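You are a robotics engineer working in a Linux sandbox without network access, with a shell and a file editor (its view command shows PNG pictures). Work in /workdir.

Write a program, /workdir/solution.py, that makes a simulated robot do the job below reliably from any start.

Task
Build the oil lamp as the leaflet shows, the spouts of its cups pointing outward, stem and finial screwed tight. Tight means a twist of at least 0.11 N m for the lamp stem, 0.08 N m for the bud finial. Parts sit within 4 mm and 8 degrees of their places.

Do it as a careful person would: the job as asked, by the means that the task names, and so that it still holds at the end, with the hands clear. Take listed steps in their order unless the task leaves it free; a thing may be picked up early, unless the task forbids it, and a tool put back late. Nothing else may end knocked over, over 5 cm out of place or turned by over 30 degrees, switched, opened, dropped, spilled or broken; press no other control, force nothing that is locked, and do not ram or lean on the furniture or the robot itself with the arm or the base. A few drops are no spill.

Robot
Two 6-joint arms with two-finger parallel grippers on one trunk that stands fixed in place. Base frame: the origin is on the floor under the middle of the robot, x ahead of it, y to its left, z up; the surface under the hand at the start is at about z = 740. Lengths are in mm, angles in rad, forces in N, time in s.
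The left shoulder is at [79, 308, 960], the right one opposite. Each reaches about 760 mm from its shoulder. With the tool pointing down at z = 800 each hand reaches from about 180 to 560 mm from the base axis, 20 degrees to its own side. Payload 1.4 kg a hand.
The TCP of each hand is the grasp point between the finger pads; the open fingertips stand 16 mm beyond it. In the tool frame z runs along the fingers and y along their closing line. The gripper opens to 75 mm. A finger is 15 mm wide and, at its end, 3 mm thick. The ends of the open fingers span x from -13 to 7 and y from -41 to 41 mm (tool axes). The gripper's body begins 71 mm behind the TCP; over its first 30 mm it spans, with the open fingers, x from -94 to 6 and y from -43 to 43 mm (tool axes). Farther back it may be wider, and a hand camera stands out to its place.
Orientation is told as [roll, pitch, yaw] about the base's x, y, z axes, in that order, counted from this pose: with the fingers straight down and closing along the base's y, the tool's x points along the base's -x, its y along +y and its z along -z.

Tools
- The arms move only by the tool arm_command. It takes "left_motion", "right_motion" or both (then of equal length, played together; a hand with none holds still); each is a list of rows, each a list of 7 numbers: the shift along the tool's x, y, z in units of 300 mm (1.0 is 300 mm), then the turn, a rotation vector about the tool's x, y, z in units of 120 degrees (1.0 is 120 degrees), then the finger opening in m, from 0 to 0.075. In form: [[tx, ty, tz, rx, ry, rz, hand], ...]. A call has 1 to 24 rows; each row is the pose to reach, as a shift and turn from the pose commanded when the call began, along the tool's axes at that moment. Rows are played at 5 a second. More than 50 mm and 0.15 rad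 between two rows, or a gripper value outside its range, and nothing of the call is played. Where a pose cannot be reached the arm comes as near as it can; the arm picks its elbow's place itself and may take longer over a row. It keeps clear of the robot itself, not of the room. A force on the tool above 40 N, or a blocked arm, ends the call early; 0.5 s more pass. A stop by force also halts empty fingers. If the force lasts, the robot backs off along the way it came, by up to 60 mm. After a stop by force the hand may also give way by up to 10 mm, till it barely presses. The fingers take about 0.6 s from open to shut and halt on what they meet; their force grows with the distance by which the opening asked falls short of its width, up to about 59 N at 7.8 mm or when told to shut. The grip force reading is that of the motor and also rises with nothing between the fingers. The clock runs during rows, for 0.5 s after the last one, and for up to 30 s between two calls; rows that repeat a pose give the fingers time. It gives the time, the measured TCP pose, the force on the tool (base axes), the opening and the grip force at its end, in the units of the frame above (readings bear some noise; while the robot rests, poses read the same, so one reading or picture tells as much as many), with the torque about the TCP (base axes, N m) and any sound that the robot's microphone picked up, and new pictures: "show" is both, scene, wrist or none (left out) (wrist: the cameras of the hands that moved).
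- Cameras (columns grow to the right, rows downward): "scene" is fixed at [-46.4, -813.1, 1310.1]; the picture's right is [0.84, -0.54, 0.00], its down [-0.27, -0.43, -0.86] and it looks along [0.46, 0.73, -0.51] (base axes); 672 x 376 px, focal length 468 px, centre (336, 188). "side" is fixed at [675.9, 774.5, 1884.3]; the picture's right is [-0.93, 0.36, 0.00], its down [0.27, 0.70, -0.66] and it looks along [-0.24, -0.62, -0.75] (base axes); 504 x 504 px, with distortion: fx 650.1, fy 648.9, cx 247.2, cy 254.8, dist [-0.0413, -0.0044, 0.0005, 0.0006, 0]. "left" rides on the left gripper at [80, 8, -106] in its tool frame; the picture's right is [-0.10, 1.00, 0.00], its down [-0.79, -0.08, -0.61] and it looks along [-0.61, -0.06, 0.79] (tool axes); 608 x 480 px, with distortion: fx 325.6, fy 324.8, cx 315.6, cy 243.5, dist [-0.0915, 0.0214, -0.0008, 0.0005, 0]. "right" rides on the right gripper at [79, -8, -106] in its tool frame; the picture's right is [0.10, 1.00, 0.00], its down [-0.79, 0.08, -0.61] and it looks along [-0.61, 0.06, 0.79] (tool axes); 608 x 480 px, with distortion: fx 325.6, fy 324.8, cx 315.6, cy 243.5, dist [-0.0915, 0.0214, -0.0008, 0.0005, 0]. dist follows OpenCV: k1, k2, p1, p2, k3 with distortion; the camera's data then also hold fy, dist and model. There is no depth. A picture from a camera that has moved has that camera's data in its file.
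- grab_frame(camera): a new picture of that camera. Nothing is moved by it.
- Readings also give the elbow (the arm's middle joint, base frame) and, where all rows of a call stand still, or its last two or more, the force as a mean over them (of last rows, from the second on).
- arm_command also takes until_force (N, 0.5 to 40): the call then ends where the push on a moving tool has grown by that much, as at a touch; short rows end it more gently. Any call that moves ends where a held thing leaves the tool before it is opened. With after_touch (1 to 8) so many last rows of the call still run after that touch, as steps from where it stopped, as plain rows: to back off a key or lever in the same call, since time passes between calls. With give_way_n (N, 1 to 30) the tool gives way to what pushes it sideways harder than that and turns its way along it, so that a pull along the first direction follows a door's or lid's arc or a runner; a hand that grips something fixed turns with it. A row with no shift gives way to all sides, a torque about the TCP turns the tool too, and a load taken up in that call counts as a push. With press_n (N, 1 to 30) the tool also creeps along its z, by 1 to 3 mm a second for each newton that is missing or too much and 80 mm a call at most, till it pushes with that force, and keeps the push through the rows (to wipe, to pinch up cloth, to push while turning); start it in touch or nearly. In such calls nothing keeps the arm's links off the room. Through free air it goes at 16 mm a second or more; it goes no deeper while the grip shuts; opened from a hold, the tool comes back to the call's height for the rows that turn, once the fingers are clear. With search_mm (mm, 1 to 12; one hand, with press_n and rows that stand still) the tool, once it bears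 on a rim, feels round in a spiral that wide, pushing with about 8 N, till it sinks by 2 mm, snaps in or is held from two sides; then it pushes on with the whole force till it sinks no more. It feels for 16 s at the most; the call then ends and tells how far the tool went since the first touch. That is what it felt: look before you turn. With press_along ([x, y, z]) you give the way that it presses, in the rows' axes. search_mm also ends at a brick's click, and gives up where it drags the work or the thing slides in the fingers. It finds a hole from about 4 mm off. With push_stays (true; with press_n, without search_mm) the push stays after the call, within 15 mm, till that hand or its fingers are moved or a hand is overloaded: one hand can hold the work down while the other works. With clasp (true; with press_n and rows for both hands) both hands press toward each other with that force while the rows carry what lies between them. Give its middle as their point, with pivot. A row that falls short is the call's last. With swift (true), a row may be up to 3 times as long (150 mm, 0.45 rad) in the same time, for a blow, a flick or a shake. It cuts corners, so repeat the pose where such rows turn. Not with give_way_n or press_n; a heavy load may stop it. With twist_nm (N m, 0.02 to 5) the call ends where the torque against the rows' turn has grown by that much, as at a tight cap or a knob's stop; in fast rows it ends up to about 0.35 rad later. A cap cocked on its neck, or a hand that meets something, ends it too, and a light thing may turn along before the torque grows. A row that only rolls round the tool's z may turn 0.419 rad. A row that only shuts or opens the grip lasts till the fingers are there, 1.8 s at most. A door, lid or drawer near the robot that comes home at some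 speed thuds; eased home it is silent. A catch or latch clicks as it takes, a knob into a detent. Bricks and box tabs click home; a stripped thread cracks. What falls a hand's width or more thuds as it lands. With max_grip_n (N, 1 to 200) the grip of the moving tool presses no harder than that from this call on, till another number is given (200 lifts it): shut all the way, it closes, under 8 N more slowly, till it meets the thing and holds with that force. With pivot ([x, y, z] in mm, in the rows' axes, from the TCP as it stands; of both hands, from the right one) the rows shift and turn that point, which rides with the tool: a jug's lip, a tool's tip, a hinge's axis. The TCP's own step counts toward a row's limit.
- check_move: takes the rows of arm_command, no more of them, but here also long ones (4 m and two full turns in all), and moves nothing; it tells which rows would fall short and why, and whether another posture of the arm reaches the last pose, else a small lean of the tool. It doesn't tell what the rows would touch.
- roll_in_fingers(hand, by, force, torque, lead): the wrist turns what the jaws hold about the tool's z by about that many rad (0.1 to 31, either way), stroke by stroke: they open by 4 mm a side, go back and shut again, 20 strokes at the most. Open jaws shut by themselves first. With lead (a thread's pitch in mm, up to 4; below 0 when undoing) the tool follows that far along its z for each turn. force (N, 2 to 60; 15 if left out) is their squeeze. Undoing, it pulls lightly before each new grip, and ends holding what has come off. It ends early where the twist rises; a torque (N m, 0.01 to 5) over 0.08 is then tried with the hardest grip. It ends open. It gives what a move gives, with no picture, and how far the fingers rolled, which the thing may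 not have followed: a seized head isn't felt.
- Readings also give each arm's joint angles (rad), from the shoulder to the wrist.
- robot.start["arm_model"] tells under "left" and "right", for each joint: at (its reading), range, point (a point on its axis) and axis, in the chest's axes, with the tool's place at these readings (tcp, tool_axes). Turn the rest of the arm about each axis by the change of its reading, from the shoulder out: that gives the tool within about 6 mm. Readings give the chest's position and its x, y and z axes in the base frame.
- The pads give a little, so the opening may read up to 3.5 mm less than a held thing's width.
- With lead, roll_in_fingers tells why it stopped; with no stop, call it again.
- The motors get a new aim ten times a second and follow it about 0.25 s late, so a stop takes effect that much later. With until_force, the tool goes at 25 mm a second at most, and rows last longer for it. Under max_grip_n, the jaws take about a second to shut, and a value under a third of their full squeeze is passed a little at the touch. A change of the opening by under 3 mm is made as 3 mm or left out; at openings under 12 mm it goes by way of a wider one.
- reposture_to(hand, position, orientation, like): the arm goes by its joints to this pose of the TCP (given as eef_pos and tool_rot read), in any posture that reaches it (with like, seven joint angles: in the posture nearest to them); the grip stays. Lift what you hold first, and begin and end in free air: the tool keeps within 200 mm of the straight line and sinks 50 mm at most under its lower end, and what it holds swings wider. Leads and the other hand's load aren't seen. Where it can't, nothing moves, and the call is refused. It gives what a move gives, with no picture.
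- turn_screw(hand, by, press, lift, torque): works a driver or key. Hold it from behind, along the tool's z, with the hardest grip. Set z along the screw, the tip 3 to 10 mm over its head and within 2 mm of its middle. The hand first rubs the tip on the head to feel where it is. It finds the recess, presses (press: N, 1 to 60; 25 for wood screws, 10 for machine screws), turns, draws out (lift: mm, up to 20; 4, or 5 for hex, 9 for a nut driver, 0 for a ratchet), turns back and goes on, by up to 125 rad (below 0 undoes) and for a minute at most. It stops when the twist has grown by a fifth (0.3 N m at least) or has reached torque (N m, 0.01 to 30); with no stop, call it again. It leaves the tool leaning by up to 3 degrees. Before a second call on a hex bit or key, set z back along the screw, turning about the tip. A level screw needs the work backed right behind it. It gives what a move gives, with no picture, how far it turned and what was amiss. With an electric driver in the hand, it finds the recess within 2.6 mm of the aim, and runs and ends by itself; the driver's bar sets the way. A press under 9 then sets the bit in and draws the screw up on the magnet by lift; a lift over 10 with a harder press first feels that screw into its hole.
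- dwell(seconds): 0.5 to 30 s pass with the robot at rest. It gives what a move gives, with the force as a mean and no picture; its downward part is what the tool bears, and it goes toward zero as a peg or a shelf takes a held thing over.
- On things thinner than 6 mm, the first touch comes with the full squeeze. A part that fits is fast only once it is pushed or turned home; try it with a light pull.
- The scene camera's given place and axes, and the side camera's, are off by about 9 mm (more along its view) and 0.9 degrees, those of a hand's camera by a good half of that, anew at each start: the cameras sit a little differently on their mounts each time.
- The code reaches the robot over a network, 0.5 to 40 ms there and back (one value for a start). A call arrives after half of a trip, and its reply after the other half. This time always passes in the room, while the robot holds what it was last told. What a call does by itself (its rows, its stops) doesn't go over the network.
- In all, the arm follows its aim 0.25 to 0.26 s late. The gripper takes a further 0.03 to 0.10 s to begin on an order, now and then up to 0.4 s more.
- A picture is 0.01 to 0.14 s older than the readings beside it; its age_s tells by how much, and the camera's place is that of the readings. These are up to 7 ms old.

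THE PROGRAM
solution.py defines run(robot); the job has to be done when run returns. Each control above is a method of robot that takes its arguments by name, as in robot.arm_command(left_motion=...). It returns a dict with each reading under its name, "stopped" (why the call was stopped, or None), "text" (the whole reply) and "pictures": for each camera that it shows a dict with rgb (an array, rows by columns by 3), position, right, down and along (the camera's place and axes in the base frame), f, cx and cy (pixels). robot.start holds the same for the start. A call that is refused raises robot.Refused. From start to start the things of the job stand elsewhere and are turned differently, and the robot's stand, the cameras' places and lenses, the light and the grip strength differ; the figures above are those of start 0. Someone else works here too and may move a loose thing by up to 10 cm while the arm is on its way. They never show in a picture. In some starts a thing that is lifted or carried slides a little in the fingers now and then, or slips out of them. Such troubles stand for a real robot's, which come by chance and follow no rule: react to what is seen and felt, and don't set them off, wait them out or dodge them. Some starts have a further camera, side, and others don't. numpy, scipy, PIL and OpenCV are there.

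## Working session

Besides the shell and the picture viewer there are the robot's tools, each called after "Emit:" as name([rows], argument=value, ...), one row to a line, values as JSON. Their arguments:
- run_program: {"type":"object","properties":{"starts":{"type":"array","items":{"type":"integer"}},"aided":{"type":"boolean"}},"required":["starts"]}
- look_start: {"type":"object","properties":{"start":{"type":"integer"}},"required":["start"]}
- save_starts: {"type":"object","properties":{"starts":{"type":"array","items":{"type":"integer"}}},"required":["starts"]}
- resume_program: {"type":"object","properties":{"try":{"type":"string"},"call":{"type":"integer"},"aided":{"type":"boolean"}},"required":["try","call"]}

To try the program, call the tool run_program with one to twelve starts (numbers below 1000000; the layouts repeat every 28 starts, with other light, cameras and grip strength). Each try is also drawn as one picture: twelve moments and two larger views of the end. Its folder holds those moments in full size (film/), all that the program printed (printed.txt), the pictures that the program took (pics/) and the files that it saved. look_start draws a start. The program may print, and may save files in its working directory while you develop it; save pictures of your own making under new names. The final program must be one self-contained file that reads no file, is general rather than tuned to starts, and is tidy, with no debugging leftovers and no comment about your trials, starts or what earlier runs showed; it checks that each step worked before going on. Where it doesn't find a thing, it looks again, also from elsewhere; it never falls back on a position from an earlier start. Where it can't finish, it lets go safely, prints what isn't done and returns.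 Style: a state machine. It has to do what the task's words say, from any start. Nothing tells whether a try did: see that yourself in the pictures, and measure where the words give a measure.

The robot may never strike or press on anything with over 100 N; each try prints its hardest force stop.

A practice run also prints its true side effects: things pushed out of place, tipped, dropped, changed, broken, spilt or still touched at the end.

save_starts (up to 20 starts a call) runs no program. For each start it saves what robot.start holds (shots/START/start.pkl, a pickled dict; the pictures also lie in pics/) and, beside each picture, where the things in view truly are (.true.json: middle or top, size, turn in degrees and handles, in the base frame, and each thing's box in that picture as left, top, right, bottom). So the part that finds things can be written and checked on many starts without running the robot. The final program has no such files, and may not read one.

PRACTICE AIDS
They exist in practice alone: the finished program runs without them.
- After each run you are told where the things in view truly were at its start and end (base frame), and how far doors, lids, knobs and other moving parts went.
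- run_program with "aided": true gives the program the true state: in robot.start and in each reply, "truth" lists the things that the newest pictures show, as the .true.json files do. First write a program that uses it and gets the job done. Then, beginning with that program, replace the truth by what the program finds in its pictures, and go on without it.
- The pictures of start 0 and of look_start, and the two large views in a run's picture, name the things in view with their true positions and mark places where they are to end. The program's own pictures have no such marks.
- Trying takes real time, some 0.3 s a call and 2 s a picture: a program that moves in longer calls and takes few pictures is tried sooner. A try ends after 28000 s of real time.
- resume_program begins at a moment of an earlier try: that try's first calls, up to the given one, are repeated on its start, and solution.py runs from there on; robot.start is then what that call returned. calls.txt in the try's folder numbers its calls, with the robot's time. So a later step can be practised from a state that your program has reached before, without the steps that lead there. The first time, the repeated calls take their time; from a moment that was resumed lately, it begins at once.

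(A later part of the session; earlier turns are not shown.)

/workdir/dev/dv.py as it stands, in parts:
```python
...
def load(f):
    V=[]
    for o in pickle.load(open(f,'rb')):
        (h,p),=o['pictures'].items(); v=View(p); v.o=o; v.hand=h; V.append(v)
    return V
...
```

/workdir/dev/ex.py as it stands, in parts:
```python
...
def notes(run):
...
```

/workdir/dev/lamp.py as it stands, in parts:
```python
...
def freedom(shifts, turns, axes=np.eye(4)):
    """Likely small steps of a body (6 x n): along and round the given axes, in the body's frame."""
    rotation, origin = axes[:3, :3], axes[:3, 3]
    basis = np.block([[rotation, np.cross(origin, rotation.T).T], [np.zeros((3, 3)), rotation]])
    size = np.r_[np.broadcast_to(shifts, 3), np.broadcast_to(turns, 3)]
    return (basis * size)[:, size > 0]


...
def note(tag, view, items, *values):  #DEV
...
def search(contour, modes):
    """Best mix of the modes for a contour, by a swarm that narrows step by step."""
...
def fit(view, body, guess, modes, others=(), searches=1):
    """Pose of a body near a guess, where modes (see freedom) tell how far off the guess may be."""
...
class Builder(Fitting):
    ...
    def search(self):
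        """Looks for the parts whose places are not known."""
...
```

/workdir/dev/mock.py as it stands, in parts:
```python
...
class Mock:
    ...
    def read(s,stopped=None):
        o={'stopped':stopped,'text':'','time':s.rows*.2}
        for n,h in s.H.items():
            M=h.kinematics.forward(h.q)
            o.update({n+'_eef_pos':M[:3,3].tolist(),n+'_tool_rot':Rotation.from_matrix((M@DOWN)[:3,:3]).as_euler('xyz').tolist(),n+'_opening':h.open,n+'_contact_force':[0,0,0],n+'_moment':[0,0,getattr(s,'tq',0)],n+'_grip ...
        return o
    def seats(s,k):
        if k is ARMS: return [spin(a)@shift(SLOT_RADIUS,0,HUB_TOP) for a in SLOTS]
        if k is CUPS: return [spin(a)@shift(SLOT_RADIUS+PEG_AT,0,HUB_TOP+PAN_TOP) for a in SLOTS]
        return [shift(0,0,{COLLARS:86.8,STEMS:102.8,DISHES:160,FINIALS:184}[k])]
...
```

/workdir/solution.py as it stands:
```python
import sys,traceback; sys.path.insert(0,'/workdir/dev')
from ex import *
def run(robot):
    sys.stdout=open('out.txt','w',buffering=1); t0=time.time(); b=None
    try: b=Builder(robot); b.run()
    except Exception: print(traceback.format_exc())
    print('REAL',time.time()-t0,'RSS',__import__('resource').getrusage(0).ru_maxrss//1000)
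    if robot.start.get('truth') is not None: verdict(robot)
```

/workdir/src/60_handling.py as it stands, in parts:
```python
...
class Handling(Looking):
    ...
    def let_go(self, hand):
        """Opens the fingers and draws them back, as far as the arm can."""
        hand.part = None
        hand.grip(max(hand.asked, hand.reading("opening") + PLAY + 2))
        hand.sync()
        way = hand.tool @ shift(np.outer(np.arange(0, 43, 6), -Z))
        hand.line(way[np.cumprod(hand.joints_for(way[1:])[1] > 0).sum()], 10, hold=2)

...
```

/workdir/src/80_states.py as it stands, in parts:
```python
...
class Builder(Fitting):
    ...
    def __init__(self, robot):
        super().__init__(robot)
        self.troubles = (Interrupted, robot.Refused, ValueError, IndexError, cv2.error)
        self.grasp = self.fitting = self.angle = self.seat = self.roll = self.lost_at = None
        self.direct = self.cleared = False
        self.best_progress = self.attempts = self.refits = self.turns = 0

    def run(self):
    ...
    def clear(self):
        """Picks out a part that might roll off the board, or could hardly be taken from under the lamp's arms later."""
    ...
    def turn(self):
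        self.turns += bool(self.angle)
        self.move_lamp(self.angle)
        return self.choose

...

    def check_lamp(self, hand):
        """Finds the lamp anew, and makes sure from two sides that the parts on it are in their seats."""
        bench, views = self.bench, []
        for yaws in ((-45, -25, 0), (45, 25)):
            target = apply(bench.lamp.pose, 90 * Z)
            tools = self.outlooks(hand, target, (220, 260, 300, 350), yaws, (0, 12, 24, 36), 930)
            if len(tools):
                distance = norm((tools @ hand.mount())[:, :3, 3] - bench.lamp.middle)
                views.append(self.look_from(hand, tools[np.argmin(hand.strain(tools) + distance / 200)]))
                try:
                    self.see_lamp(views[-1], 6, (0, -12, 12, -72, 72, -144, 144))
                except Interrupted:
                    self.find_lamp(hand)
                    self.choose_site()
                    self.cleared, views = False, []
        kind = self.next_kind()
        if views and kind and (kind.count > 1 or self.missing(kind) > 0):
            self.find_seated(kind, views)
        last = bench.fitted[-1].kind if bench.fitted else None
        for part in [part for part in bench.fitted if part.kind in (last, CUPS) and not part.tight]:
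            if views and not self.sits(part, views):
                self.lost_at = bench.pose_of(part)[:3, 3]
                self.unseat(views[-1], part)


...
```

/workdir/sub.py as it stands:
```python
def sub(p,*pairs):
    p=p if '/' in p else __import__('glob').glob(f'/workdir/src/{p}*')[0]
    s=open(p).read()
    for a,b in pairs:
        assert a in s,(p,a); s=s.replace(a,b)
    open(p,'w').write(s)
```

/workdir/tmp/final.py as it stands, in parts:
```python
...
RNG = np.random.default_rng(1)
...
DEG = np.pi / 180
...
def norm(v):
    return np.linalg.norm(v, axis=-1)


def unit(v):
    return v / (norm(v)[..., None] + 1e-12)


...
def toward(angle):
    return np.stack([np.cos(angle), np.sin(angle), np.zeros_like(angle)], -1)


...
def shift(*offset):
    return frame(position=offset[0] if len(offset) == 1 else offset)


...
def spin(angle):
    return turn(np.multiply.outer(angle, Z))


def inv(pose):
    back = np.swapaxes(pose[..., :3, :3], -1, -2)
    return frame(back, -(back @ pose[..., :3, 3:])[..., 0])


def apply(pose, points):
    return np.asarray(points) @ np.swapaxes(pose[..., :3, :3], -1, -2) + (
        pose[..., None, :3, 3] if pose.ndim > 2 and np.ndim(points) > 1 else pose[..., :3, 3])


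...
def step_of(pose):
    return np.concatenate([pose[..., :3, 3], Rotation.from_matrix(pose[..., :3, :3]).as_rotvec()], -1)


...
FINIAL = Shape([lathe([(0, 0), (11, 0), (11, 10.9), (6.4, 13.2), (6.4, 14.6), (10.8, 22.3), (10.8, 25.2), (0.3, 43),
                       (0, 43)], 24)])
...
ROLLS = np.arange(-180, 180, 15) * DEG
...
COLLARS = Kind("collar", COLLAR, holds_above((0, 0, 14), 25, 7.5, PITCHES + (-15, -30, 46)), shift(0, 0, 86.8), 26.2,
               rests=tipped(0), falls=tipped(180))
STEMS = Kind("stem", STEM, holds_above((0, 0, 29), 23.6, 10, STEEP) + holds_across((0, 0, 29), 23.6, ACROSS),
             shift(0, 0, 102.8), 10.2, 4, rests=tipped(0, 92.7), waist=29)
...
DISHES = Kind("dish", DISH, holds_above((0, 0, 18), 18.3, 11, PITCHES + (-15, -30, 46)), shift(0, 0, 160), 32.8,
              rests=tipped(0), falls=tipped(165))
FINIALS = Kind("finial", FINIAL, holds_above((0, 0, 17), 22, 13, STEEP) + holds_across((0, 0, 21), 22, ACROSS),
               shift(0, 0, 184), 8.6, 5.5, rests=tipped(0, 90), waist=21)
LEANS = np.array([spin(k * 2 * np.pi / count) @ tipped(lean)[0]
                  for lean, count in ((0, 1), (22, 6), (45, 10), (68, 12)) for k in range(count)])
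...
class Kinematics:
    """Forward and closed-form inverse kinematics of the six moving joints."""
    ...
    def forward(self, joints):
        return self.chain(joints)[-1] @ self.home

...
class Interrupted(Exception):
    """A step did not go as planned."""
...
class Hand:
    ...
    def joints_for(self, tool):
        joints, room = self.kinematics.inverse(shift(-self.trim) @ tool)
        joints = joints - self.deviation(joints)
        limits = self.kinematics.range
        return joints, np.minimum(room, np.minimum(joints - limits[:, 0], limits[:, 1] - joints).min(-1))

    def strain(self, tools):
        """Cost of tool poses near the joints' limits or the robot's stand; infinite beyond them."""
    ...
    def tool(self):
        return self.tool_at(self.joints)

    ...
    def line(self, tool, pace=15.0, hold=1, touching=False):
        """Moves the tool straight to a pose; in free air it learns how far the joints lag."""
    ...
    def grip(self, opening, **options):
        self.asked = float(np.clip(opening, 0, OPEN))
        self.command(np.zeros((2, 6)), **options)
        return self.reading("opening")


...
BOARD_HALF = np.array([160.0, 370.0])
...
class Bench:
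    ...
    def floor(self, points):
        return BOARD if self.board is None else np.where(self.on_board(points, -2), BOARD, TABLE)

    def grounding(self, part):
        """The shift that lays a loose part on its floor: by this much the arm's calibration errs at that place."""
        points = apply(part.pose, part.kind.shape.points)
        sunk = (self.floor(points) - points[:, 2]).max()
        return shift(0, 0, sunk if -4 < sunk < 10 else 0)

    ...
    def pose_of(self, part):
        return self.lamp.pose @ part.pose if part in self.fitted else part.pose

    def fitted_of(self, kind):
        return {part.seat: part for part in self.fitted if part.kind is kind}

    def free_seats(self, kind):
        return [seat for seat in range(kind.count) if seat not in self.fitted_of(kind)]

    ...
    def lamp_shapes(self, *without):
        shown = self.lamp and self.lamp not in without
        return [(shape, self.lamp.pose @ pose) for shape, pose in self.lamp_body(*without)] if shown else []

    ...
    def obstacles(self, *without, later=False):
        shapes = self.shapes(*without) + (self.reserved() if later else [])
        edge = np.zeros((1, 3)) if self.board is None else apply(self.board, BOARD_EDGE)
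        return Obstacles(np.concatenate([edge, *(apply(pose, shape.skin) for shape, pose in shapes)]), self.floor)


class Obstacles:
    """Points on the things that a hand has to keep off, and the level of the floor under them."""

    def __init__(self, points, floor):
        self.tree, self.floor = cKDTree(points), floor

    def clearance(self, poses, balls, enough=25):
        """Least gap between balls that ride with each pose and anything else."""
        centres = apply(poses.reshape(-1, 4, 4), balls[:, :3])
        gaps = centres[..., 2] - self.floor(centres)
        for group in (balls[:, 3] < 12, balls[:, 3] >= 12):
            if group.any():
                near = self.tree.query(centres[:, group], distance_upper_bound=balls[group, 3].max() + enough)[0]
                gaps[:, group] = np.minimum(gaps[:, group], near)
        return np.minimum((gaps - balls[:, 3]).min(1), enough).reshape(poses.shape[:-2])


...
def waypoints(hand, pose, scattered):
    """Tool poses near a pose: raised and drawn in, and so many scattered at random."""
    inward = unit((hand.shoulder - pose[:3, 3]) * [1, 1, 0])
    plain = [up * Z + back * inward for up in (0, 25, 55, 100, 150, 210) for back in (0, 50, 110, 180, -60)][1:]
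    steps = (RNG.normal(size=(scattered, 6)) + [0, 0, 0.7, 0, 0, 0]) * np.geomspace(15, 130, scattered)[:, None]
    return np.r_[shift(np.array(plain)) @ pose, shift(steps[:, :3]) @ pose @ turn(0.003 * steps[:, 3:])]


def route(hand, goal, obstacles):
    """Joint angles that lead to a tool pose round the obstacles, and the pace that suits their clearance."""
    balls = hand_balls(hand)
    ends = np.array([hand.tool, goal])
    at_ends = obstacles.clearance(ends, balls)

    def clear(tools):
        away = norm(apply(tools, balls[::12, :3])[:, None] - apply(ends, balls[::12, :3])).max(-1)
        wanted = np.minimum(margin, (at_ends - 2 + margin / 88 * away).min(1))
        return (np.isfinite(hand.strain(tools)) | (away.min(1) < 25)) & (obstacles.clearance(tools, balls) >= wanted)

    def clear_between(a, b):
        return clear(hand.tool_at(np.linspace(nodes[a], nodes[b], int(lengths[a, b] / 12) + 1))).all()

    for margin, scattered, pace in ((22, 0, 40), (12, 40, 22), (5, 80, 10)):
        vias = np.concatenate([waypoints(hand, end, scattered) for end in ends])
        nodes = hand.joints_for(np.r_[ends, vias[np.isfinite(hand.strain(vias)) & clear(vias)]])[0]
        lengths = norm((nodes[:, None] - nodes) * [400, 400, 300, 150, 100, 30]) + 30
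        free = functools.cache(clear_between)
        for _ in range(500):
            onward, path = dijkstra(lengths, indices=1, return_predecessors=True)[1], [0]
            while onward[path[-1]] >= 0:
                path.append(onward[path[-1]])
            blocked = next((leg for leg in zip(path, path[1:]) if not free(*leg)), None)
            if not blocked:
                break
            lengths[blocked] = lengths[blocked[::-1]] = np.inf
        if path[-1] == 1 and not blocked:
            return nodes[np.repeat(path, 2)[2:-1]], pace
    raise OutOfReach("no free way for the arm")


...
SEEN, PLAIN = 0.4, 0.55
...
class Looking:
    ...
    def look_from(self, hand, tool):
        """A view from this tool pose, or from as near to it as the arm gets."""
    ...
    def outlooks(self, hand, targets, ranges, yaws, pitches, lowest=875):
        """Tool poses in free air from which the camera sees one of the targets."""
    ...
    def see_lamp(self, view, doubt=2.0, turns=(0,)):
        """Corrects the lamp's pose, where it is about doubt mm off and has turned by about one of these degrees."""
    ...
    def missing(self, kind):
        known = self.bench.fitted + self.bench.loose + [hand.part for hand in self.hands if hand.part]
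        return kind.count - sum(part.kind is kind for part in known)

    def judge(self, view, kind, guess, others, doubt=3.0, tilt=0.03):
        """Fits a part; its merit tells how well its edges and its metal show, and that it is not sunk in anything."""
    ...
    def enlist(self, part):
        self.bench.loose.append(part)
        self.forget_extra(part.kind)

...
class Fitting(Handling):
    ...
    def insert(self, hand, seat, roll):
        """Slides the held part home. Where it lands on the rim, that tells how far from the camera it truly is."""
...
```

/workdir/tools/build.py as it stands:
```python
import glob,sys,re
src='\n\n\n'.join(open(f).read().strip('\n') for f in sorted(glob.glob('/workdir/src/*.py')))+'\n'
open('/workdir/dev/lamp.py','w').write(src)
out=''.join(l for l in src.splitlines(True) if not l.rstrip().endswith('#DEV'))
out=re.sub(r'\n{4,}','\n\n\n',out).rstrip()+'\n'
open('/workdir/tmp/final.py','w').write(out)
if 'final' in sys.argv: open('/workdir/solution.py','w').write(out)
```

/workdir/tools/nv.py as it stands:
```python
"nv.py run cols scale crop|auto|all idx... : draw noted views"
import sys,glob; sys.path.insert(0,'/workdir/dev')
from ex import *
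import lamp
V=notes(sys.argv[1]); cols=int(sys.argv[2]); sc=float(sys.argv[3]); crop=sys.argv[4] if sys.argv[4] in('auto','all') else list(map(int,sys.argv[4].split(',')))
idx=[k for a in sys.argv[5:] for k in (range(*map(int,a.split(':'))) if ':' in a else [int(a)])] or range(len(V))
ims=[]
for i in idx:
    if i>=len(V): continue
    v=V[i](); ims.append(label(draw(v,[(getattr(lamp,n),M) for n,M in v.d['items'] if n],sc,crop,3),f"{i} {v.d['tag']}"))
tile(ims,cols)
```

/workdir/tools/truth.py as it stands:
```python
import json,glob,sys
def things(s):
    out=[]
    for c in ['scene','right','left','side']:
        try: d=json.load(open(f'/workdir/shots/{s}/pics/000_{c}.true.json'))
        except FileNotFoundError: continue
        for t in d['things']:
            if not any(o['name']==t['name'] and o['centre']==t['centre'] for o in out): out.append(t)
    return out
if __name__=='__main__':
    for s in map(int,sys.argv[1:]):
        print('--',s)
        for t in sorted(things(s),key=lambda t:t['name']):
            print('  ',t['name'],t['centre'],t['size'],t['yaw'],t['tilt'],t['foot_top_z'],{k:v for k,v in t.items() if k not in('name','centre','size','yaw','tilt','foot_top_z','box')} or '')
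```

```bash
cd /workdir; cat runs/0{3[6-9],4?,5?}_start*/out.txt | grep "left the tool" | sed 's/: stopped in row / /; s/(.*//' | sort -k1,1 -k2n | awk '{a[$1]=a[$1]" "$2} END{for(k in a) print k, a[k]}'; cat > tmp/drop.py <<'E'
import sys,glob,re; sys.path.insert(0,'/workdir/dev')
from ex import *
def moves(d):
    out=[]
    with open(d+'/moves.pkl','rb') as f:
        while True:
            try: out.append(pickle.load(f))
            except EOFError: return out
for d in sorted(glob.glob('runs/04[5-9]_start*')+glob.glob('runs/05[05-9]_start*')):
    if not os.path.exists(d+'/moves.pkl') or 'left the tool' not in open(d+'/out.txt').read(): continue
    st=int(d.split('start')[1]); S=pickle.load(open(f'shots/{st%28}/start.pkl','rb'))
    K={n:Kinematics(S['arm_model'][n],np.array(S['chest position'])) for n in('left','right')}
    l=[l for l in open(d+'/out.txt') if ' board ' in l][-1]; v=np.array(re.findall(r'-?\d+\.?\d*',l.split('board')[1])[:6],float)
    B=shift(v[:3])@spin(v[5]*DEG); M=moves(d); last={}
    for i,m in enumerate(M):
        n,path,aims,q=m[:4]
        if n in last:
            a=K[n].forward(last[n][3])[:3,3]; b=K[n].forward(path[0])[:3,3]
            if norm(a-b)>25 and len(m)>5 and not m[5]: print(d[5:],n,last[n][5],apply(inv(B),a).round(),'->',apply(inv(B),b).round(),round(norm(a-b)))
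        last[n]=m
E
python tmp/drop.py
```

```text
carry  4
lay_down  5 5 8
pick  5 5 6 6 6 6 6 6 6 6 6 6 6 6 6 6 6 7 7 7 7 7 7 7 7
mount  4 4 5 5 5 5 5 5 5 5 5 6 6 7 7 7 7 8
046_start123 right None [-113.   60.   31.] -> [-113.   61.   63.] 32
046_start123 right None [-226. -475.  252.] -> [-128.  280.  106.] 775
047_start142 right None [  69. -287.   27.] -> [  69. -287.   57.] 31
047_start143 left None [  4. 293.  56.] -> [  6. 294.  89.] 32
047_start146 right dish [  95. -239.   66.] -> [  38. -128.  166.] 160
047_start157 left arm [  4. 336.  87.] -> [-31. 174. 131.] 171
047_start158 right None [ -45. -289.   28.] -> [ -45. -289.   61.] 33
047_start164 right stem [ -68. -124.   57.] -> [ -74. -128.   20.] 37
047_start164 right None [  18. -182.   25.] -> [  20. -182.   58.] 33
047_start164 right None [  19. -178.   26.] -> [  22. -179.   63.] 37
048_start168 left arm [  0. 334.  91.] -> [ 58. 321. 238.] 158
048_start171 right None [ -92. -392.   20.] -> [ -91. -392.   54.] 35
048_start175 left None [-76. 233.  60.] -> [-109.  212.   50.] 41
048_start175 left None [-77. 233.  18.] -> [-75. 233.  52.] 35
048_start191 right dish [  -3. -149.   56.] -> [ -41. -174.  271.] 220
049_start215 right arm [ 69. 335.  71.] -> [ 14. 303. 135.] 90
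049_start216 right None [-149. -111.   31.] -> [-148. -110.   66.] 35
049_start216 right None [-161. -123.  149.] -> [-157. -117.   77.] 73
049_start217 right dish [ -74. -347.   63.] -> [ -33. -241.  142.] 139
050_start239 left cup [-83. 275.  60.] -> [-104.  134.  121.] 155
055_start275 left arm [  2. 200.  84.] -> [-23. 138. 154.] 97
055_start275 right None [ -12. -305.   28.] -> [ -13. -305.   58.] 31
055_start278 right dish [  -9. -147.   74.] -> [  11. -140.  199.] 126
056_start293 left arm [  2. 334.  86.] -> [-10. 282. 123.] 65
056_start293 right None [ 17. 105. 184.] -> [-160. -273.  149.] 419
056_start305 right None [  5. 171. 136.] -> [-175. -113.  143.] 337
056_start305 left None [  2. 293.  53.] -> [  3. 293.  87.] 34
057_start312 left finial [ 92. 186.  48.] -> [ 79. 160. 129.] 86
057_start319 right None [-82.  69. 134.] -> [-151. -170.  150.] 249
057_start319 left arm [  2. 250.  86.] -> [-24. 206. 137.] 73
057_start319 right None [-226. -473.  252.] -> [-124.  278.  108.] 772
057_start319 left None [-94. 328.  24.] -> [-97. 327.  57.] 33
057_start325 left None [ 71. 163.  50.] -> [ 71. 163.  81.] 32
057_start325 right None [ -37. -381.   17.] -> [ -33. -382.   52.] 35
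057_start332 left arm [ -2. 208.  85.] -> [-11. 200. 121.] 38
057_start332 right None [ -99. -281.   21.] -> [ -99. -280.   57.] 36
058_start347 left None [  5. 332.  52.] -> [  6. 332.  86.] 34
058_start350 right None [-85.  57. 129.] -> [-142. -255.  144.] 318
058_start350 right None [  -5. -196.   27.] -> [  -3. -195.   60.] 33
058_start357 right cup [  52. -278.   59.] -> [  -3. -148.  132.] 159
058_start361 right None [179. -30. 137.] -> [-165. -123.  155.] 357
058_start361 left None [  3. 212.  53.] -> [  3. 211.  84.] 31
058_start361 left None [ 72. 339.  46.] -> [ 71. 339.  77.] 32
059_start372 left None [  3. 292.  55.] -> [  4. 291.  87.] 33
059_start372 left None [ 70. 163.  49.] -> [ 70. 164.  80.] 31
059_start372 left cup [-125. -139.   68.] -> [-149.  -98.  128.] 77
```

```bash
cd /workdir; python - <<'E'
from sub import sub
sub('50',("""    def grounding(self, part):
""","""    def brink(self, points):
        \"\"\"How likely a thing that falls from these points is to leave the board, as a cost.\"\"\"
        local = apply(inv(self.board), points)
        return (np.maximum((abs(local[..., :2]) - BOARD_HALF).max(-1) + 30 + 0.3 * local[..., 2], 0) / 25) ** 2

    def grounding(self, part):
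"""),
("for shape, pose in shapes)]), self.floor)","for shape, pose in shapes)]), self)"),
("""    \"\"\"Points on the things that a hand has to keep off, and the level of the floor under them.\"\"\"

    def __init__(self, points, floor):
        self.tree, self.floor = cKDTree(points), floor
""","""    \"\"\"Points on the things that a hand has to keep off, and the bench on which they stand.\"\"\"

    def __init__(self, points, bench):
        self.tree, self.bench = cKDTree(points), bench
"""),
("gaps = centres[..., 2] - self.floor(centres)","gaps = centres[..., 2] - self.bench.floor(centres)"),
("""    \"\"\"Joint angles that lead to a tool pose round the obstacles, and the pace that suits their clearance.\"\"\"
""","""    \"\"\"Joint angles that lead to a tool pose round the obstacles, and the pace that suits their clearance.

    A held part is kept over the board as far as may be.
    \"\"\"
"""),
("""    for margin, scattered, pace in ((22, 0, 40), (12, 40, 22), (5, 80, 10)):
""","""    for margin, scattered, pace in ((22, 30 * bool(hand.part), 40), (12, 40, 22), (5, 80, 10)):
"""),
("""        nodes = hand.joints_for(np.r_[ends, vias[np.isfinite(hand.strain(vias)) & clear(vias)]])[0]
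""","""        vias = np.r_[ends, vias[np.isfinite(hand.strain(vias)) & clear(vias)]]
        nodes = hand.joints_for(vias)[0]
"""),
("""        free = functools.cache(clear_between)
""","""        costs = lengths.copy()
        if hand.part:
            loads = apply(vias @ hand.held, hand.part.kind.shape.centre)
            costs *= 1 + obstacles.bench.brink(np.linspace(loads[:, None], loads, 7)).mean(0)
        free = functools.cache(clear_between)
"""),
("dijkstra(lengths, indices","dijkstra(costs, indices"),
("            lengths[blocked] = lengths[blocked[::-1]] = np.inf","            costs[blocked] = costs[blocked[::-1]] = np.inf"),
("for back in (0, 50, 110, 180, -60)][1:]","for back in (0, 50, 110, 180, -60)][1:]"))
E
grep -n "Obstacles(\|obstacles.floor" src/*.py | cut -c1-140; python tools/build.py; python tools/lint.py | grep -v undefined
cd dev; (python mock.py 8 &  python mock.py 3; wait); cd ..
cat > tmp/carry2.py <<'E'
import sys,glob,re; sys.path.insert(0,'/workdir/dev')
from ex import *
def moves(d):
    out=[]
    with open(d+'/moves.pkl','rb') as f:
        while True:
            try: out.append(pickle.load(f))
            except EOFError: return out
for d in sys.argv[1:]:
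    tot=[]
    st=int(d.split('start')[1]); S=pickle.load(open(f'shots/{st%28}/start.pkl','rb'))
    K={n:Kinematics(S['arm_model'][n],np.array(S['chest position'])) for n in('left','right')}
    l=[l for l in open(d+'/out.txt') if ' board ' in l][-1]; v=np.array(re.findall(r'-?\d+\.?\d*',l.split('board')[1])[:6],float)
    B=shift(v[:3])@spin(v[5]*DEG); M=moves(d)
    for i,(n,path,aims,q,hold,part) in enumerate(M):
        if part and len(aims)>3:
            P=apply(inv(B),K[n].forward(aims)[:,:3,3])
            if norm(P[-1]-P[0])>60: tot.append(f"{part[:3]} {P[0,0]:.0f}>{P[:,0].min():.0f}>{P[-1,0]:.0f} z{P[:,2].max():.0f} n{len(P)}")
    print(d,' | '.join(tot))
E
python tmp/carry2.py mock/m_start8 mock/m_start3 runs/059_start372 runs/059_start367
```

```text
src/50_bench.py:106:        return Obstacles(np.concatenate([edge, *(apply(pose, shape.skin) for shape, pose in shapes)]), self)
3 228s calls 414 pics 165 rows 2570 fitted 14 [] bumps 0 0 
8 276s calls 503 pics 210 rows 3137 fitted 13 [('stem', array([425.,  50., 760.]))] bumps 1 -3.4978361908129045 
mock/m_start8 cup -86>-93>-93 z97 n20 | col 126>117>117 z168 n21 | cup -141>-141>-94 z132 n16 | arm 5>5>37 z136 n13 | arm 7>-24>17 z236 n20 | arm 7>7>28 z137 n11 | arm 6>6>24 z133 n13 | arm 5>-6>27 z133 n12 | col 122>19>19 z182 n32 | ste -91>-94>67 z115 n16 | ste 57>17>17 z233 n31 | cup -91>-91>-71 z202 n22 | cup -95>-95>2 z163 n12 | cup -109>-110>-30 z208 n18 | cup 132>-94>-94 z121 n15 | cup -85>-113>86 z249 n43 | cup 187>107>107 z96 n7 | cup 105>88>88 z178 n22 | dis 14>10>10 z256 n17 | fin 125>-47>-47 z69 n16 | fin -43>-43>11 z267 n23
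mock/m_start3 ste -154>-154>-81 z115 n19 | arm 6>-103>-103 z179 n24 | arm 4>-81>-81 z146 n12 | arm 7>-94>-94 z139 n11 | arm 8>-128>-128 z196 n27 | arm 5>-78>-78 z140 n12 | col 186>-92>-92 z179 n25 | ste -79>-90>-90 z199 n26 | cup -82>-82>-23 z177 n16 | cup -68>-68>-17 z186 n9 | cup -17>-191>-191 z167 n12 | cup 137>-119>-119 z271 n21 | cup 191>92>92 z137 n22 | cup 93>-165>-130 z229 n42 | dis 18>18>26 z76 n7 | dis 26>-100>-100 z267 n24 | fin 41>31>50 z110 n27 | fin 55>-100>-100 z269 n13
runs/059_start372 cup -91>-94>-94 z129 n28 | col 124>124>129 z78 n6 | col 129>-103>-51 z131 n20 | cup -151>-151>-95 z125 n16 | arm 13>9>36 z157 n13 | arm 9>8>16 z192 n21 | arm 10>8>17 z139 n13 | arm 11>-51>-4 z208 n27 | arm 9>4>12 z155 n14 | col -50>-51>0 z189 n21 | ste -101>-101>103 z114 n14 | ste 105>105>114 z74 n6 | ste 114>-87>-87 z228 n23 | ste -65>-65>1 z202 n20 | cup -90>-90>26 z172 n13 | cup 135>-72>-71 z182 n14 | cup -90>-90>44 z170 n16 | cup 182>182>187 z77 n6 | cup 187>-108>-76 z259 n22
runs/059_start367 ste -142>-142>-96 z130 n28 | arm 1>1>12 z104 n5 | arm 12>-98>-98 z211 n18 | arm -0>-0>12 z104 n5 | arm 12>-73>-73 z157 n12 | arm -1>-1>12 z105 n6 | arm 12>-165>-115 z204 n26 | arm 9>-89>-89 z149 n13 | arm -1>-1>12 z103 n5 | arm 12>-152>-107 z248 n27 | col 209>209>225 z98 n6 | col 225>85>85 z98 n17 | col 88>88>103 z82 n6 | col 103>-91>-89 z232 n19 | ste -109>-109>-100 z100 n5 | ste -100>-137>-86 z215 n24 | cup -87>-87>-68 z169 n12 | cup -66>-209>-174 z261 n30 | cup 124>124>135 z98 n6 | cup 135>1>1 z193 n14 | cup 9>-157>-157 z264 n13 | cup -158>-158>12 z310 n15 | cup 8>-154>-154 z310 n14 | cup -161>-161>-111 z210 n8 | cup -104>-109>-37 z185 n18 | cup -23>-182>-153 z227 n17 | cup 189>189>201 z76 n6 | cup 201>-34>-34 z100 n24 | cup -28>-89>-89 z74 n5 | cup -83>-103>-103 z92 n23 | cup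 -116>-116>-111 z91 n6 | cup -111>-147>7 z237 n12 | dis 13>13>26 z75 n7 | dis 26>-122>-81 z317 n23 | fin 25>25>38 z73 n6 | fin 38>38>57 z73 n7 | fin 48>48>57 z73 n5 | fin 57>-86>-83 z321 n26
```

```bash
cd /workdir; grep -v " tap " runs/059_start367/out.txt | grep -B7 -A3 "lamp is not where" | cut -c1-170; grep -n "reposture" runs/059_start383/calls.txt | tr '\n' ' '; grep -E "again|stop" runs/059_start383/out.txt | cut -c1-150
```

```text
98s seat cup left 4 0.32 0.00 23.31 slide 1.17
98s held#206 0.51 0.51 198 [-0.4 -0.12 0.65][-0.13 0.01 -0.59]
98s lamp#207 0.36 636 [-2.  -1.41 -1.94][ 0.33 0.53 -0.39]
98s fitted#208 arm 4 0.55 203 [-0.23 -0.98 -0.37][-0.31 2.43 -1.85]
98s STATE mount
98s lamp#209 0.30 687 [ 2.02 -1.75 -1.01][ 0.07 0.3 -0.08]
98s lamp#210 0.26 694 [ 2.13 -3.61 -3.09][-0.12 -0.13 0.21]
mount: the lamp is not where it was
98s STATE recover
100s lamp#211 0.43 1140 [ 0.49 1.55 -0.77][ 0.27 -0.53 0.08]
102s lamp#212 0.41 1211 [ 2.1 -0.48 0.12][-0.04 0.24 0.43]
--
104s lamp#225 0.30 672 [-0.39 -1.09 -1.26][ 0.11 0.37 -0.24]
104s lamp#226 0.31 675 [-0.37 -0.64 -0.59][ 0.13 0.54 -0.4 ]
104s fitted#227 arm 4 0.55 220 [-0.22 -1.  -0.26][ 0.  1.72 -1.63]
104s sight#228 0.31 0.51 [ 1.64 -1.2 17.87][ 0.19 -0.19 -0.15] [-0.4, 0.1, -1.4]
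104s   miss [0.07 0.21] 0.15 9.21
104s lamp#229 0.25 698 [-0.81 -2.04 -1.85][-0.11 -0.21 0.34]
105s lamp#230 0.24 699 [-0.89 -2.11 -2.03][-0.06 -0.31 0.49]
mount: the lamp is not where it was
105s STATE recover
107s lamp#231 0.42 1157 [-0.08 2.49 -0.39][ 0.2 -0.88 0.07]
107s     moving [0.63 0.19 0.05][ 0.03 0.03 -0.24]
1:1 0.8 s reposture_to 3:3 3.5 s reposture_to 107:107 171.4 s reposture_to 600:600 804.6 s reposture_to 989:989 1394.5 s reposture_to 998:998 1411.2 s reposture_to 1009:1009 1431.7 s reposture_to 
```

```bash
cd /workdir; python tools/nv.py 059_start367 2 1 0,0,608,400 207 210 226 230;  grep -v " tap " runs/059_start367/out.txt | grep -A30 "lamp#231" | grep -E "STATE|seat|plan|set down" | cut -c1-170; grep -v " tap " runs/059_start383/out.txt | grep -E "twist|screw|stroke" | tail -12 | cut -c1-170
```

```text
109s STATE carry
109s seat cup left 4 0.25 0.00 22.94 slide 1.57
109s STATE lay_down
110s set down cup left [362.86 236.81 749.  ] 0.00 0.11 61
110s STATE choose
110s STATE plan
110s plan cup [362.62 234.62 762.35] left True 0.00 0.02 0.00 0.00 0
110s STATE pick
116s STATE carry
144s screwed 3.76 [-0.26 0.07 0.04][-0.02 0.02 0.03] [-0.17, 0.02, 0.02] [5.6, 0.2, 1.7]
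145s screwed 3.27 [ 0.16 0.5 -0.02][ 0.04 -0.07 -0. ] [-0.23, -0.04, 0.06] [4.9, -0.2, 1.8]
146s screwed 2.89 [-0.7  0.37 0.06][-0.02 0.04 0.05] [-0.17, -0.02, 0.04] [5.2, -0.7, 1.8]
146s screwed 2.53 [ 0.26 -0.06 -0.05][-0.01 -0.03 -0.02] [-0.12, -0.3, 0.06] [2.6, 0.3, 0.2]
147s screwed 2.06 [-0.18 -0.5 -0.08][-0.06 -0.01 0.02] [-0.18, -0.15, 0.03] [3.2, -1.1, 1.0]
148s screwed 1.64 [ 0.44 -0.13 -0.1 ][ 0.05 -0.04 -0.13] [-0.2, -0.19, 0.04] [4.3, 0.2, 0.9]
148s screwed 1.06 [-0.05 -0.16 0.23][ 0.02 0.01 -0.05] [-0.22, -0.02, 0.02] [5.4, -0.4, 1.5]
149s screwed 0.52 [ 0.12 0.23 -0.14][-0.04 -0.02 0.03] [-0.23, -0.09, 0.07] [5.0, -1.0, 2.0]
149s screwed 0.29 [-0.23 -0.33 0.08][-0.02 0.02 -0.05] [-0.08, 0.11, 0.05] [4.1, 0.4, 1.5]
150s screwed -0.42 [ 0.79 -0.22 0.56][ 0.09 -0.12 -0.06] [0.19, -0.11, 0.35] [1.1, -1.3, 1.4]
150s screwed -0.70 [ 0.02 0.48 -0.82][ 0.26 0.25 -0.02] [0.13, 0.1, 0.3] [-4.4, 1.1, 1.0]
152s screwed -0.59 [-0.25 0.26 0.05][ 0.05 -0.04 -0.02] [0.07, 0.04, 0.33] [-5.7, 0.3, -0.2]
```

View /workdir/tmp/a.png

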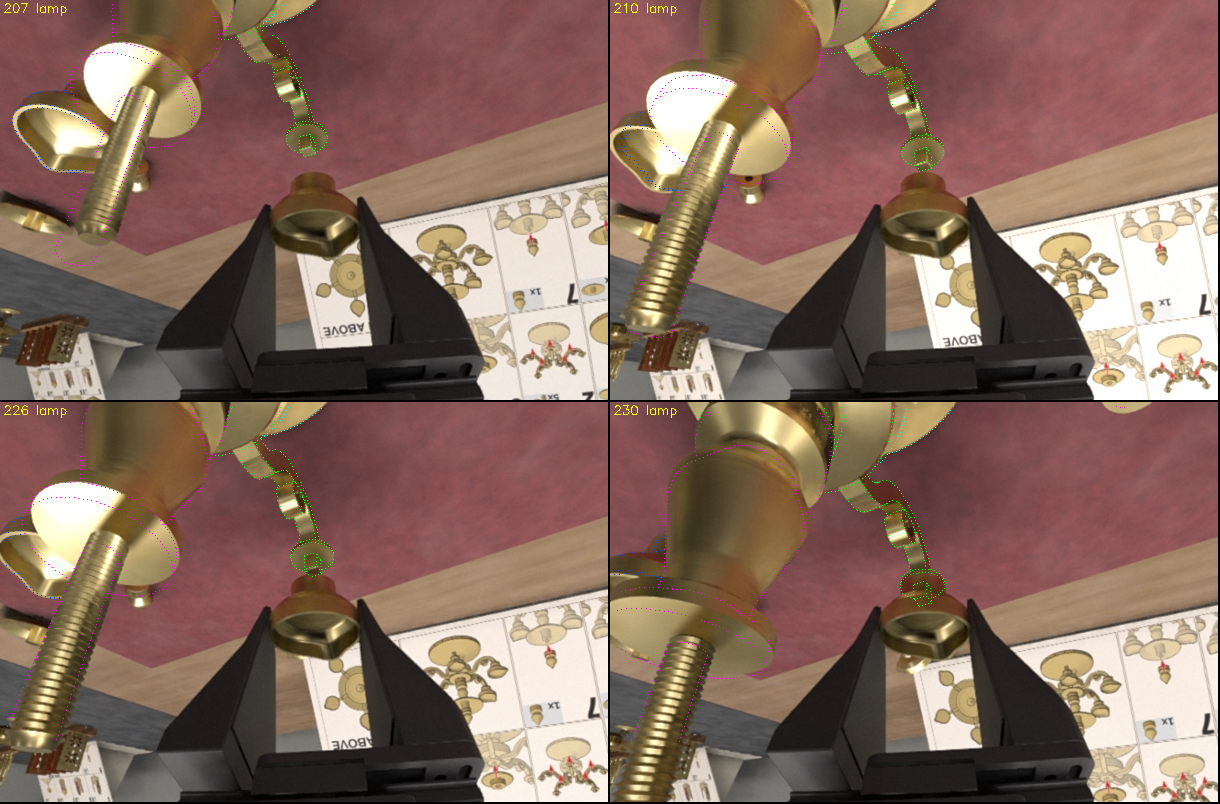

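```bash
cd /workdir; python - <<'E'
from sub import sub
sub('30',("keep = (seen[:, 2] > 20) & view.inside","keep = (seen[:, 2] > NEAREST) & view.inside"),
('Fit = namedtuple(','NEAREST = 65.0\nFit = namedtuple('))
E
python tools/build.py; cat > tmp/tnear.py <<'E'
import sys,glob,re; sys.path.insert(0,'/workdir/dev')
from ex import *
import lamp
rows=[]
for d in sorted(glob.glob('runs/05[5-9]_start*')):
    idx=[int(m[1]) for l in open(d+'/out.txt') if (m:=re.search(r'lamp#(\d+) (0\.[0-2]\d|0\.3[0-4])',l))]
    if not idx: continue
    V=notes(d[5:])
    for i in idx[:5]:
        v=V[i](); it=[(getattr(lamp,n),M) for n,M in v.d['items'] if n]; P=it[0][1]; body=[(s,inv(P)@M) for s,M in it]; out=[]
        for near in (20,50,65,80):
            lamp.NEAREST=near
            f=fit(v,body,P,freedom([2,2,1],[.004,.004,.024],shift(0,0,70)),[],1); out.append(f"{f.score:.2f}/{f.count}")
        print(d[5:],i,*out)
E
python tmp/tnear.py | head -50; for k in stem finial; do for f in runs/05[5-9]_start*/out.txt; do awk -v k=$k '/stroke /{cur=$3} /screwed/{if(cur==k) h=$3} END{printf "%s ",h}' $f; done; echo; done
```

```text
055_start255 246 0.31/921 0.37/684 0.42/597 0.43/552
055_start255 247 0.31/924 0.37/684 0.42/598 0.43/552
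055_start255 250 0.32/901 0.39/648 0.43/564 0.45/523
055_start255 251 0.32/901 0.39/648 0.43/562 0.45/522
055_start255 254 0.33/914 0.40/659 0.44/577 0.45/537
055_start260 283 0.33/618 0.39/497 0.41/472 0.42/402
055_start260 284 0.33/619 0.39/499 0.41/471 0.42/403
055_start260 287 0.34/632 0.40/503 0.41/471 0.41/401
055_start260 288 0.34/629 0.39/507 0.41/475 0.40/404
055_start275 233 0.31/1117 0.31/1114 0.31/1116 0.31/1117
055_start275 234 0.30/1283 0.30/1282 0.30/1285 0.30/1284
055_start275 235 0.30/1287 0.30/1283 0.30/1278 0.30/1276
055_start275 237 0.31/1304 0.31/1304 0.31/1308 0.31/1293
055_start275 238 0.31/1303 0.31/1301 0.31/1302 0.31/1290
056_start290 234 0.50/944 0.51/911 0.50/911 0.51/887
056_start290 235 0.50/945 0.51/911 0.51/912 0.51/887
056_start290 296 0.23/612 0.24/489 0.28/396 0.30/376
056_start290 307 0.51/595 0.55/465 0.57/409 0.55/317
056_start290 308 0.51/596 0.55/465 0.57/410 0.56/316
057_start327 166 0.34/1225 0.34/1230 0.34/1225 0.34/1220
057_start327 167 0.34/1224 0.34/1226 0.34/1230 0.34/1218
057_start327 169 0.34/1219 0.34/1219 0.34/1219 0.33/1211
057_start327 170 0.33/1223 0.34/1219 0.34/1219 0.33/1210
057_start327 172 0.31/1498 0.31/1499 0.31/1405 0.33/1191
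059_start367 209 0.33/679 0.39/451 0.46/387 0.50/340
059_start367 210 0.26/689 0.35/486 0.46/373 0.49/334
059_start367 219 0.32/655 0.37/552 0.44/411 0.48/367
059_start367 221 0.32/697 0.38/487 0.45/402 0.48/359
059_start367 222 0.29/684 0.38/488 0.45/401 0.48/356
-0.07 0.16 0.62 -0.49 0.33 -1.15 0.16 0.10 -0.30 -1.29 -0.22 -0.11 -0.57 -0.35  -0.52 -1.13 1.25 -0.20 -0.32 -0.44 -1.38 -0.10 -0.75 -0.10 -0.03 -0.79 0.13 -0.06 0.19 -0.04 -0.29 -1.09 -0.26 1.46 -1.27 -1.10 -0.98 -0.16 -0.51 
0.72 -0.11 -0.28 -0.90 0.12 -1.16 0.59 -0.17 -0.67 -0.58 -0.09 0.68 -0.46 0.10  -0.32 -0.94 0.24 -0.51 -0.61 0.55 -1.32 -0.31 -0.82 -0.34 0.19 -0.57 -0.41 -0.14 -0.21 -0.05 0.24 -0.58 0.17 0.55 -0.11  0.22 -0.59 -0.86 
```

```bash
cd /workdir; grep -n -A32 "def screw" src/70_fitting.py | grep -n "note\|tight" | cut -c1-220; for k in stem finial; do for f in runs/05[5-9]_start*/out.txt; do awk -v k=$k '/stroke /{cur=$3} /screwed/{if(cur==k){ s=$0; sub(/.*\] \[-?[0-9.]+, -?[0-9.]+, /,"",s); t=$0; split(t,a,/\] \[/); split(a[2],b,", "); p=h; h=b[3]}} END{printf "%s>%s ",p,h}' $f; done; echo; done
```

```text
20:299-            note("screwed", None, [], height, step_of(inv(before) @ bench.lamp.pose), moment, force)  #DEV
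21:300-            part.tight = (resists or turned) and height < 2
22:301-            if part.tight:
27:306-        raise Interrupted(f"the {part.kind.name} does not get tight")
0.09>0.47 0.05>0.49 0.05>0.56 0.07>0.43 0.03>0.54 0.07>0.51 0.07>0.61 0.05>0.54 0.04>0.47 0.06>0.53 0.0>0.56 0.09>0.62 0.06>0.58 0.06>0.54 > 0.06>0.52 0.08>0.48 0.09>0.55 0.03>0.53 0.08>0.52 0.05>0.48 0.03>0.56 0.07>0.51 0.04>0.59 0.12>0.51 0.07>0.57 0.08>0.52 0.03>0.49 0.05>0.54 0.08>0.49 0.06>0.42 0.03>0.5 0.05>0.5 0.07>0.55 0.08>0.57 0.04>0.55 0.07>0.52 0.0>0.58 0.04>0.45 0.07>0.52 
0.06>0.43 0.3>0.51 0.03>0.4 0.03>0.39 0.32>0.43 0.28>0.39 0.05>0.44 0.04>0.39 0.25>0.37 0.3>0.38 0.31>0.33 0.09>0.41 0.35>0.4 0.07>0.36 > 0.04>0.4 0.03>0.41 0.1>0.43 0.35>0.5 0.31>0.45 0.04>0.53 0.04>0.37 0.09>0.41 0.08>0.45 0.04>0.43 0.03>0.38 0.34>0.46 0.35>0.42 0.2>0.41 0.08>0.39 0.35>0.43 0.08>0.42 0.04>0.37 0.09>0.47 0.05>0.44 0.09>0.43 > 0.08>0.41 0.3>0.33 0.3>0.4 
```

```bash
cd /workdir; python - <<'E'
from sub import sub
sub('70',("""            if part.tight:
                return self.let_go(hand)
""","""            if part.tight:
                part.pose = part.kind.seats[0]
                return self.let_go(hand)
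"""))
sub('27',("""LEANS = np.array(""","""IN_DISH = (spin(ROLLS)[:, None] @ shift(21, 0, 16) @ turn(np.outer([1, -1], X) * np.pi / 2) @ shift(0, 0, -15))
LEANS = np.array("""))
sub('80',("""        self.lost_at = None
        lacking =""","""        self.lost_at = None
        if self.missing(FINIALS) > 0 and self.bench.fitted_of(DISHES):
            self.look_in_dish()
        lacking ="""),
("""    def check_lamp(self, hand):
""","""    def look_in_dish(self):
        \"\"\"Looks whether the finial has fallen into the dish, where it does not stand out by its colour.\"\"\"
        dish = self.bench.pose_of(self.bench.fitted_of(DISHES)[0])
        hand = min(self.hands, key=lambda hand: norm(dish[:3, 3] - hand.shoulder))
        tools = self.outlooks(hand, dish[:3, 3], (170, 200, 230), np.arange(-80, 81, 20), (-36, -24, -12, 0, 12), 970)
        steepness = unit((tools @ hand.mount())[:, :3, 3] - dish[:3, 3])[:, 2]
        view = self.look_from(hand, tools[np.argmax(steepness + 0.1 * RNG.normal(size=len(tools)))])
        self.see_lamp(view, 5)
        guesses = self.bench.pose_of(self.bench.fitted_of(DISHES)[0]) @ IN_DISH.reshape(-1, 4, 4)
        parts = [self.judge(view, FINIALS, guess, self.bench.lamp_shapes(), 3, 0.1) for guess in guesses]
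        part = max(parts, key=lambda each: each.merit)
        note("dish", view, [(FINIAL, part.pose)] + self.bench.lamp_shapes(), np.sort([p.merit for p in parts])[::-1][:8], step_of(inv(dish) @ part.pose))  #DEV
        if part.merit > SEEN:
            self.enlist(part)

    def check_lamp(self, hand):
"""))
E
python tools/build.py; cat > tmp/dishsol.py <<'E'
import sys,traceback; sys.path.insert(0,'/workdir/dev')
from ex import *
class T(Builder):
    dropped=0
    def next_kind(s): return next((k for k in (COLLARS,STEMS,DISHES,FINIALS) if s.bench.free_seats(k)),None)
    def mount(s):
        h=s.holder
        if h.part.kind is FINIALS and s.dropped<2:
            s.dropped+=1; a=np.random.default_rng().uniform(0,6.28)
            h.line(shift(13*toward(np.array(a))-22*Z)@h.tool,5); h.part=None; h.grip(60); s.lost_at=h.tool[:3,3]; s.attempts=0
            raise Interrupted('test drop')
        return super().mount()
def run(robot):
    sys.stdout=open('out.txt','w',buffering=1); t0=time.time(); b=None
    try: b=T(robot); b.run()
    except Exception: print(traceback.format_exc())
    print('REAL',time.time()-t0)
E
cp tmp/dishsol.py solution.py
```

```text
(no output)
```

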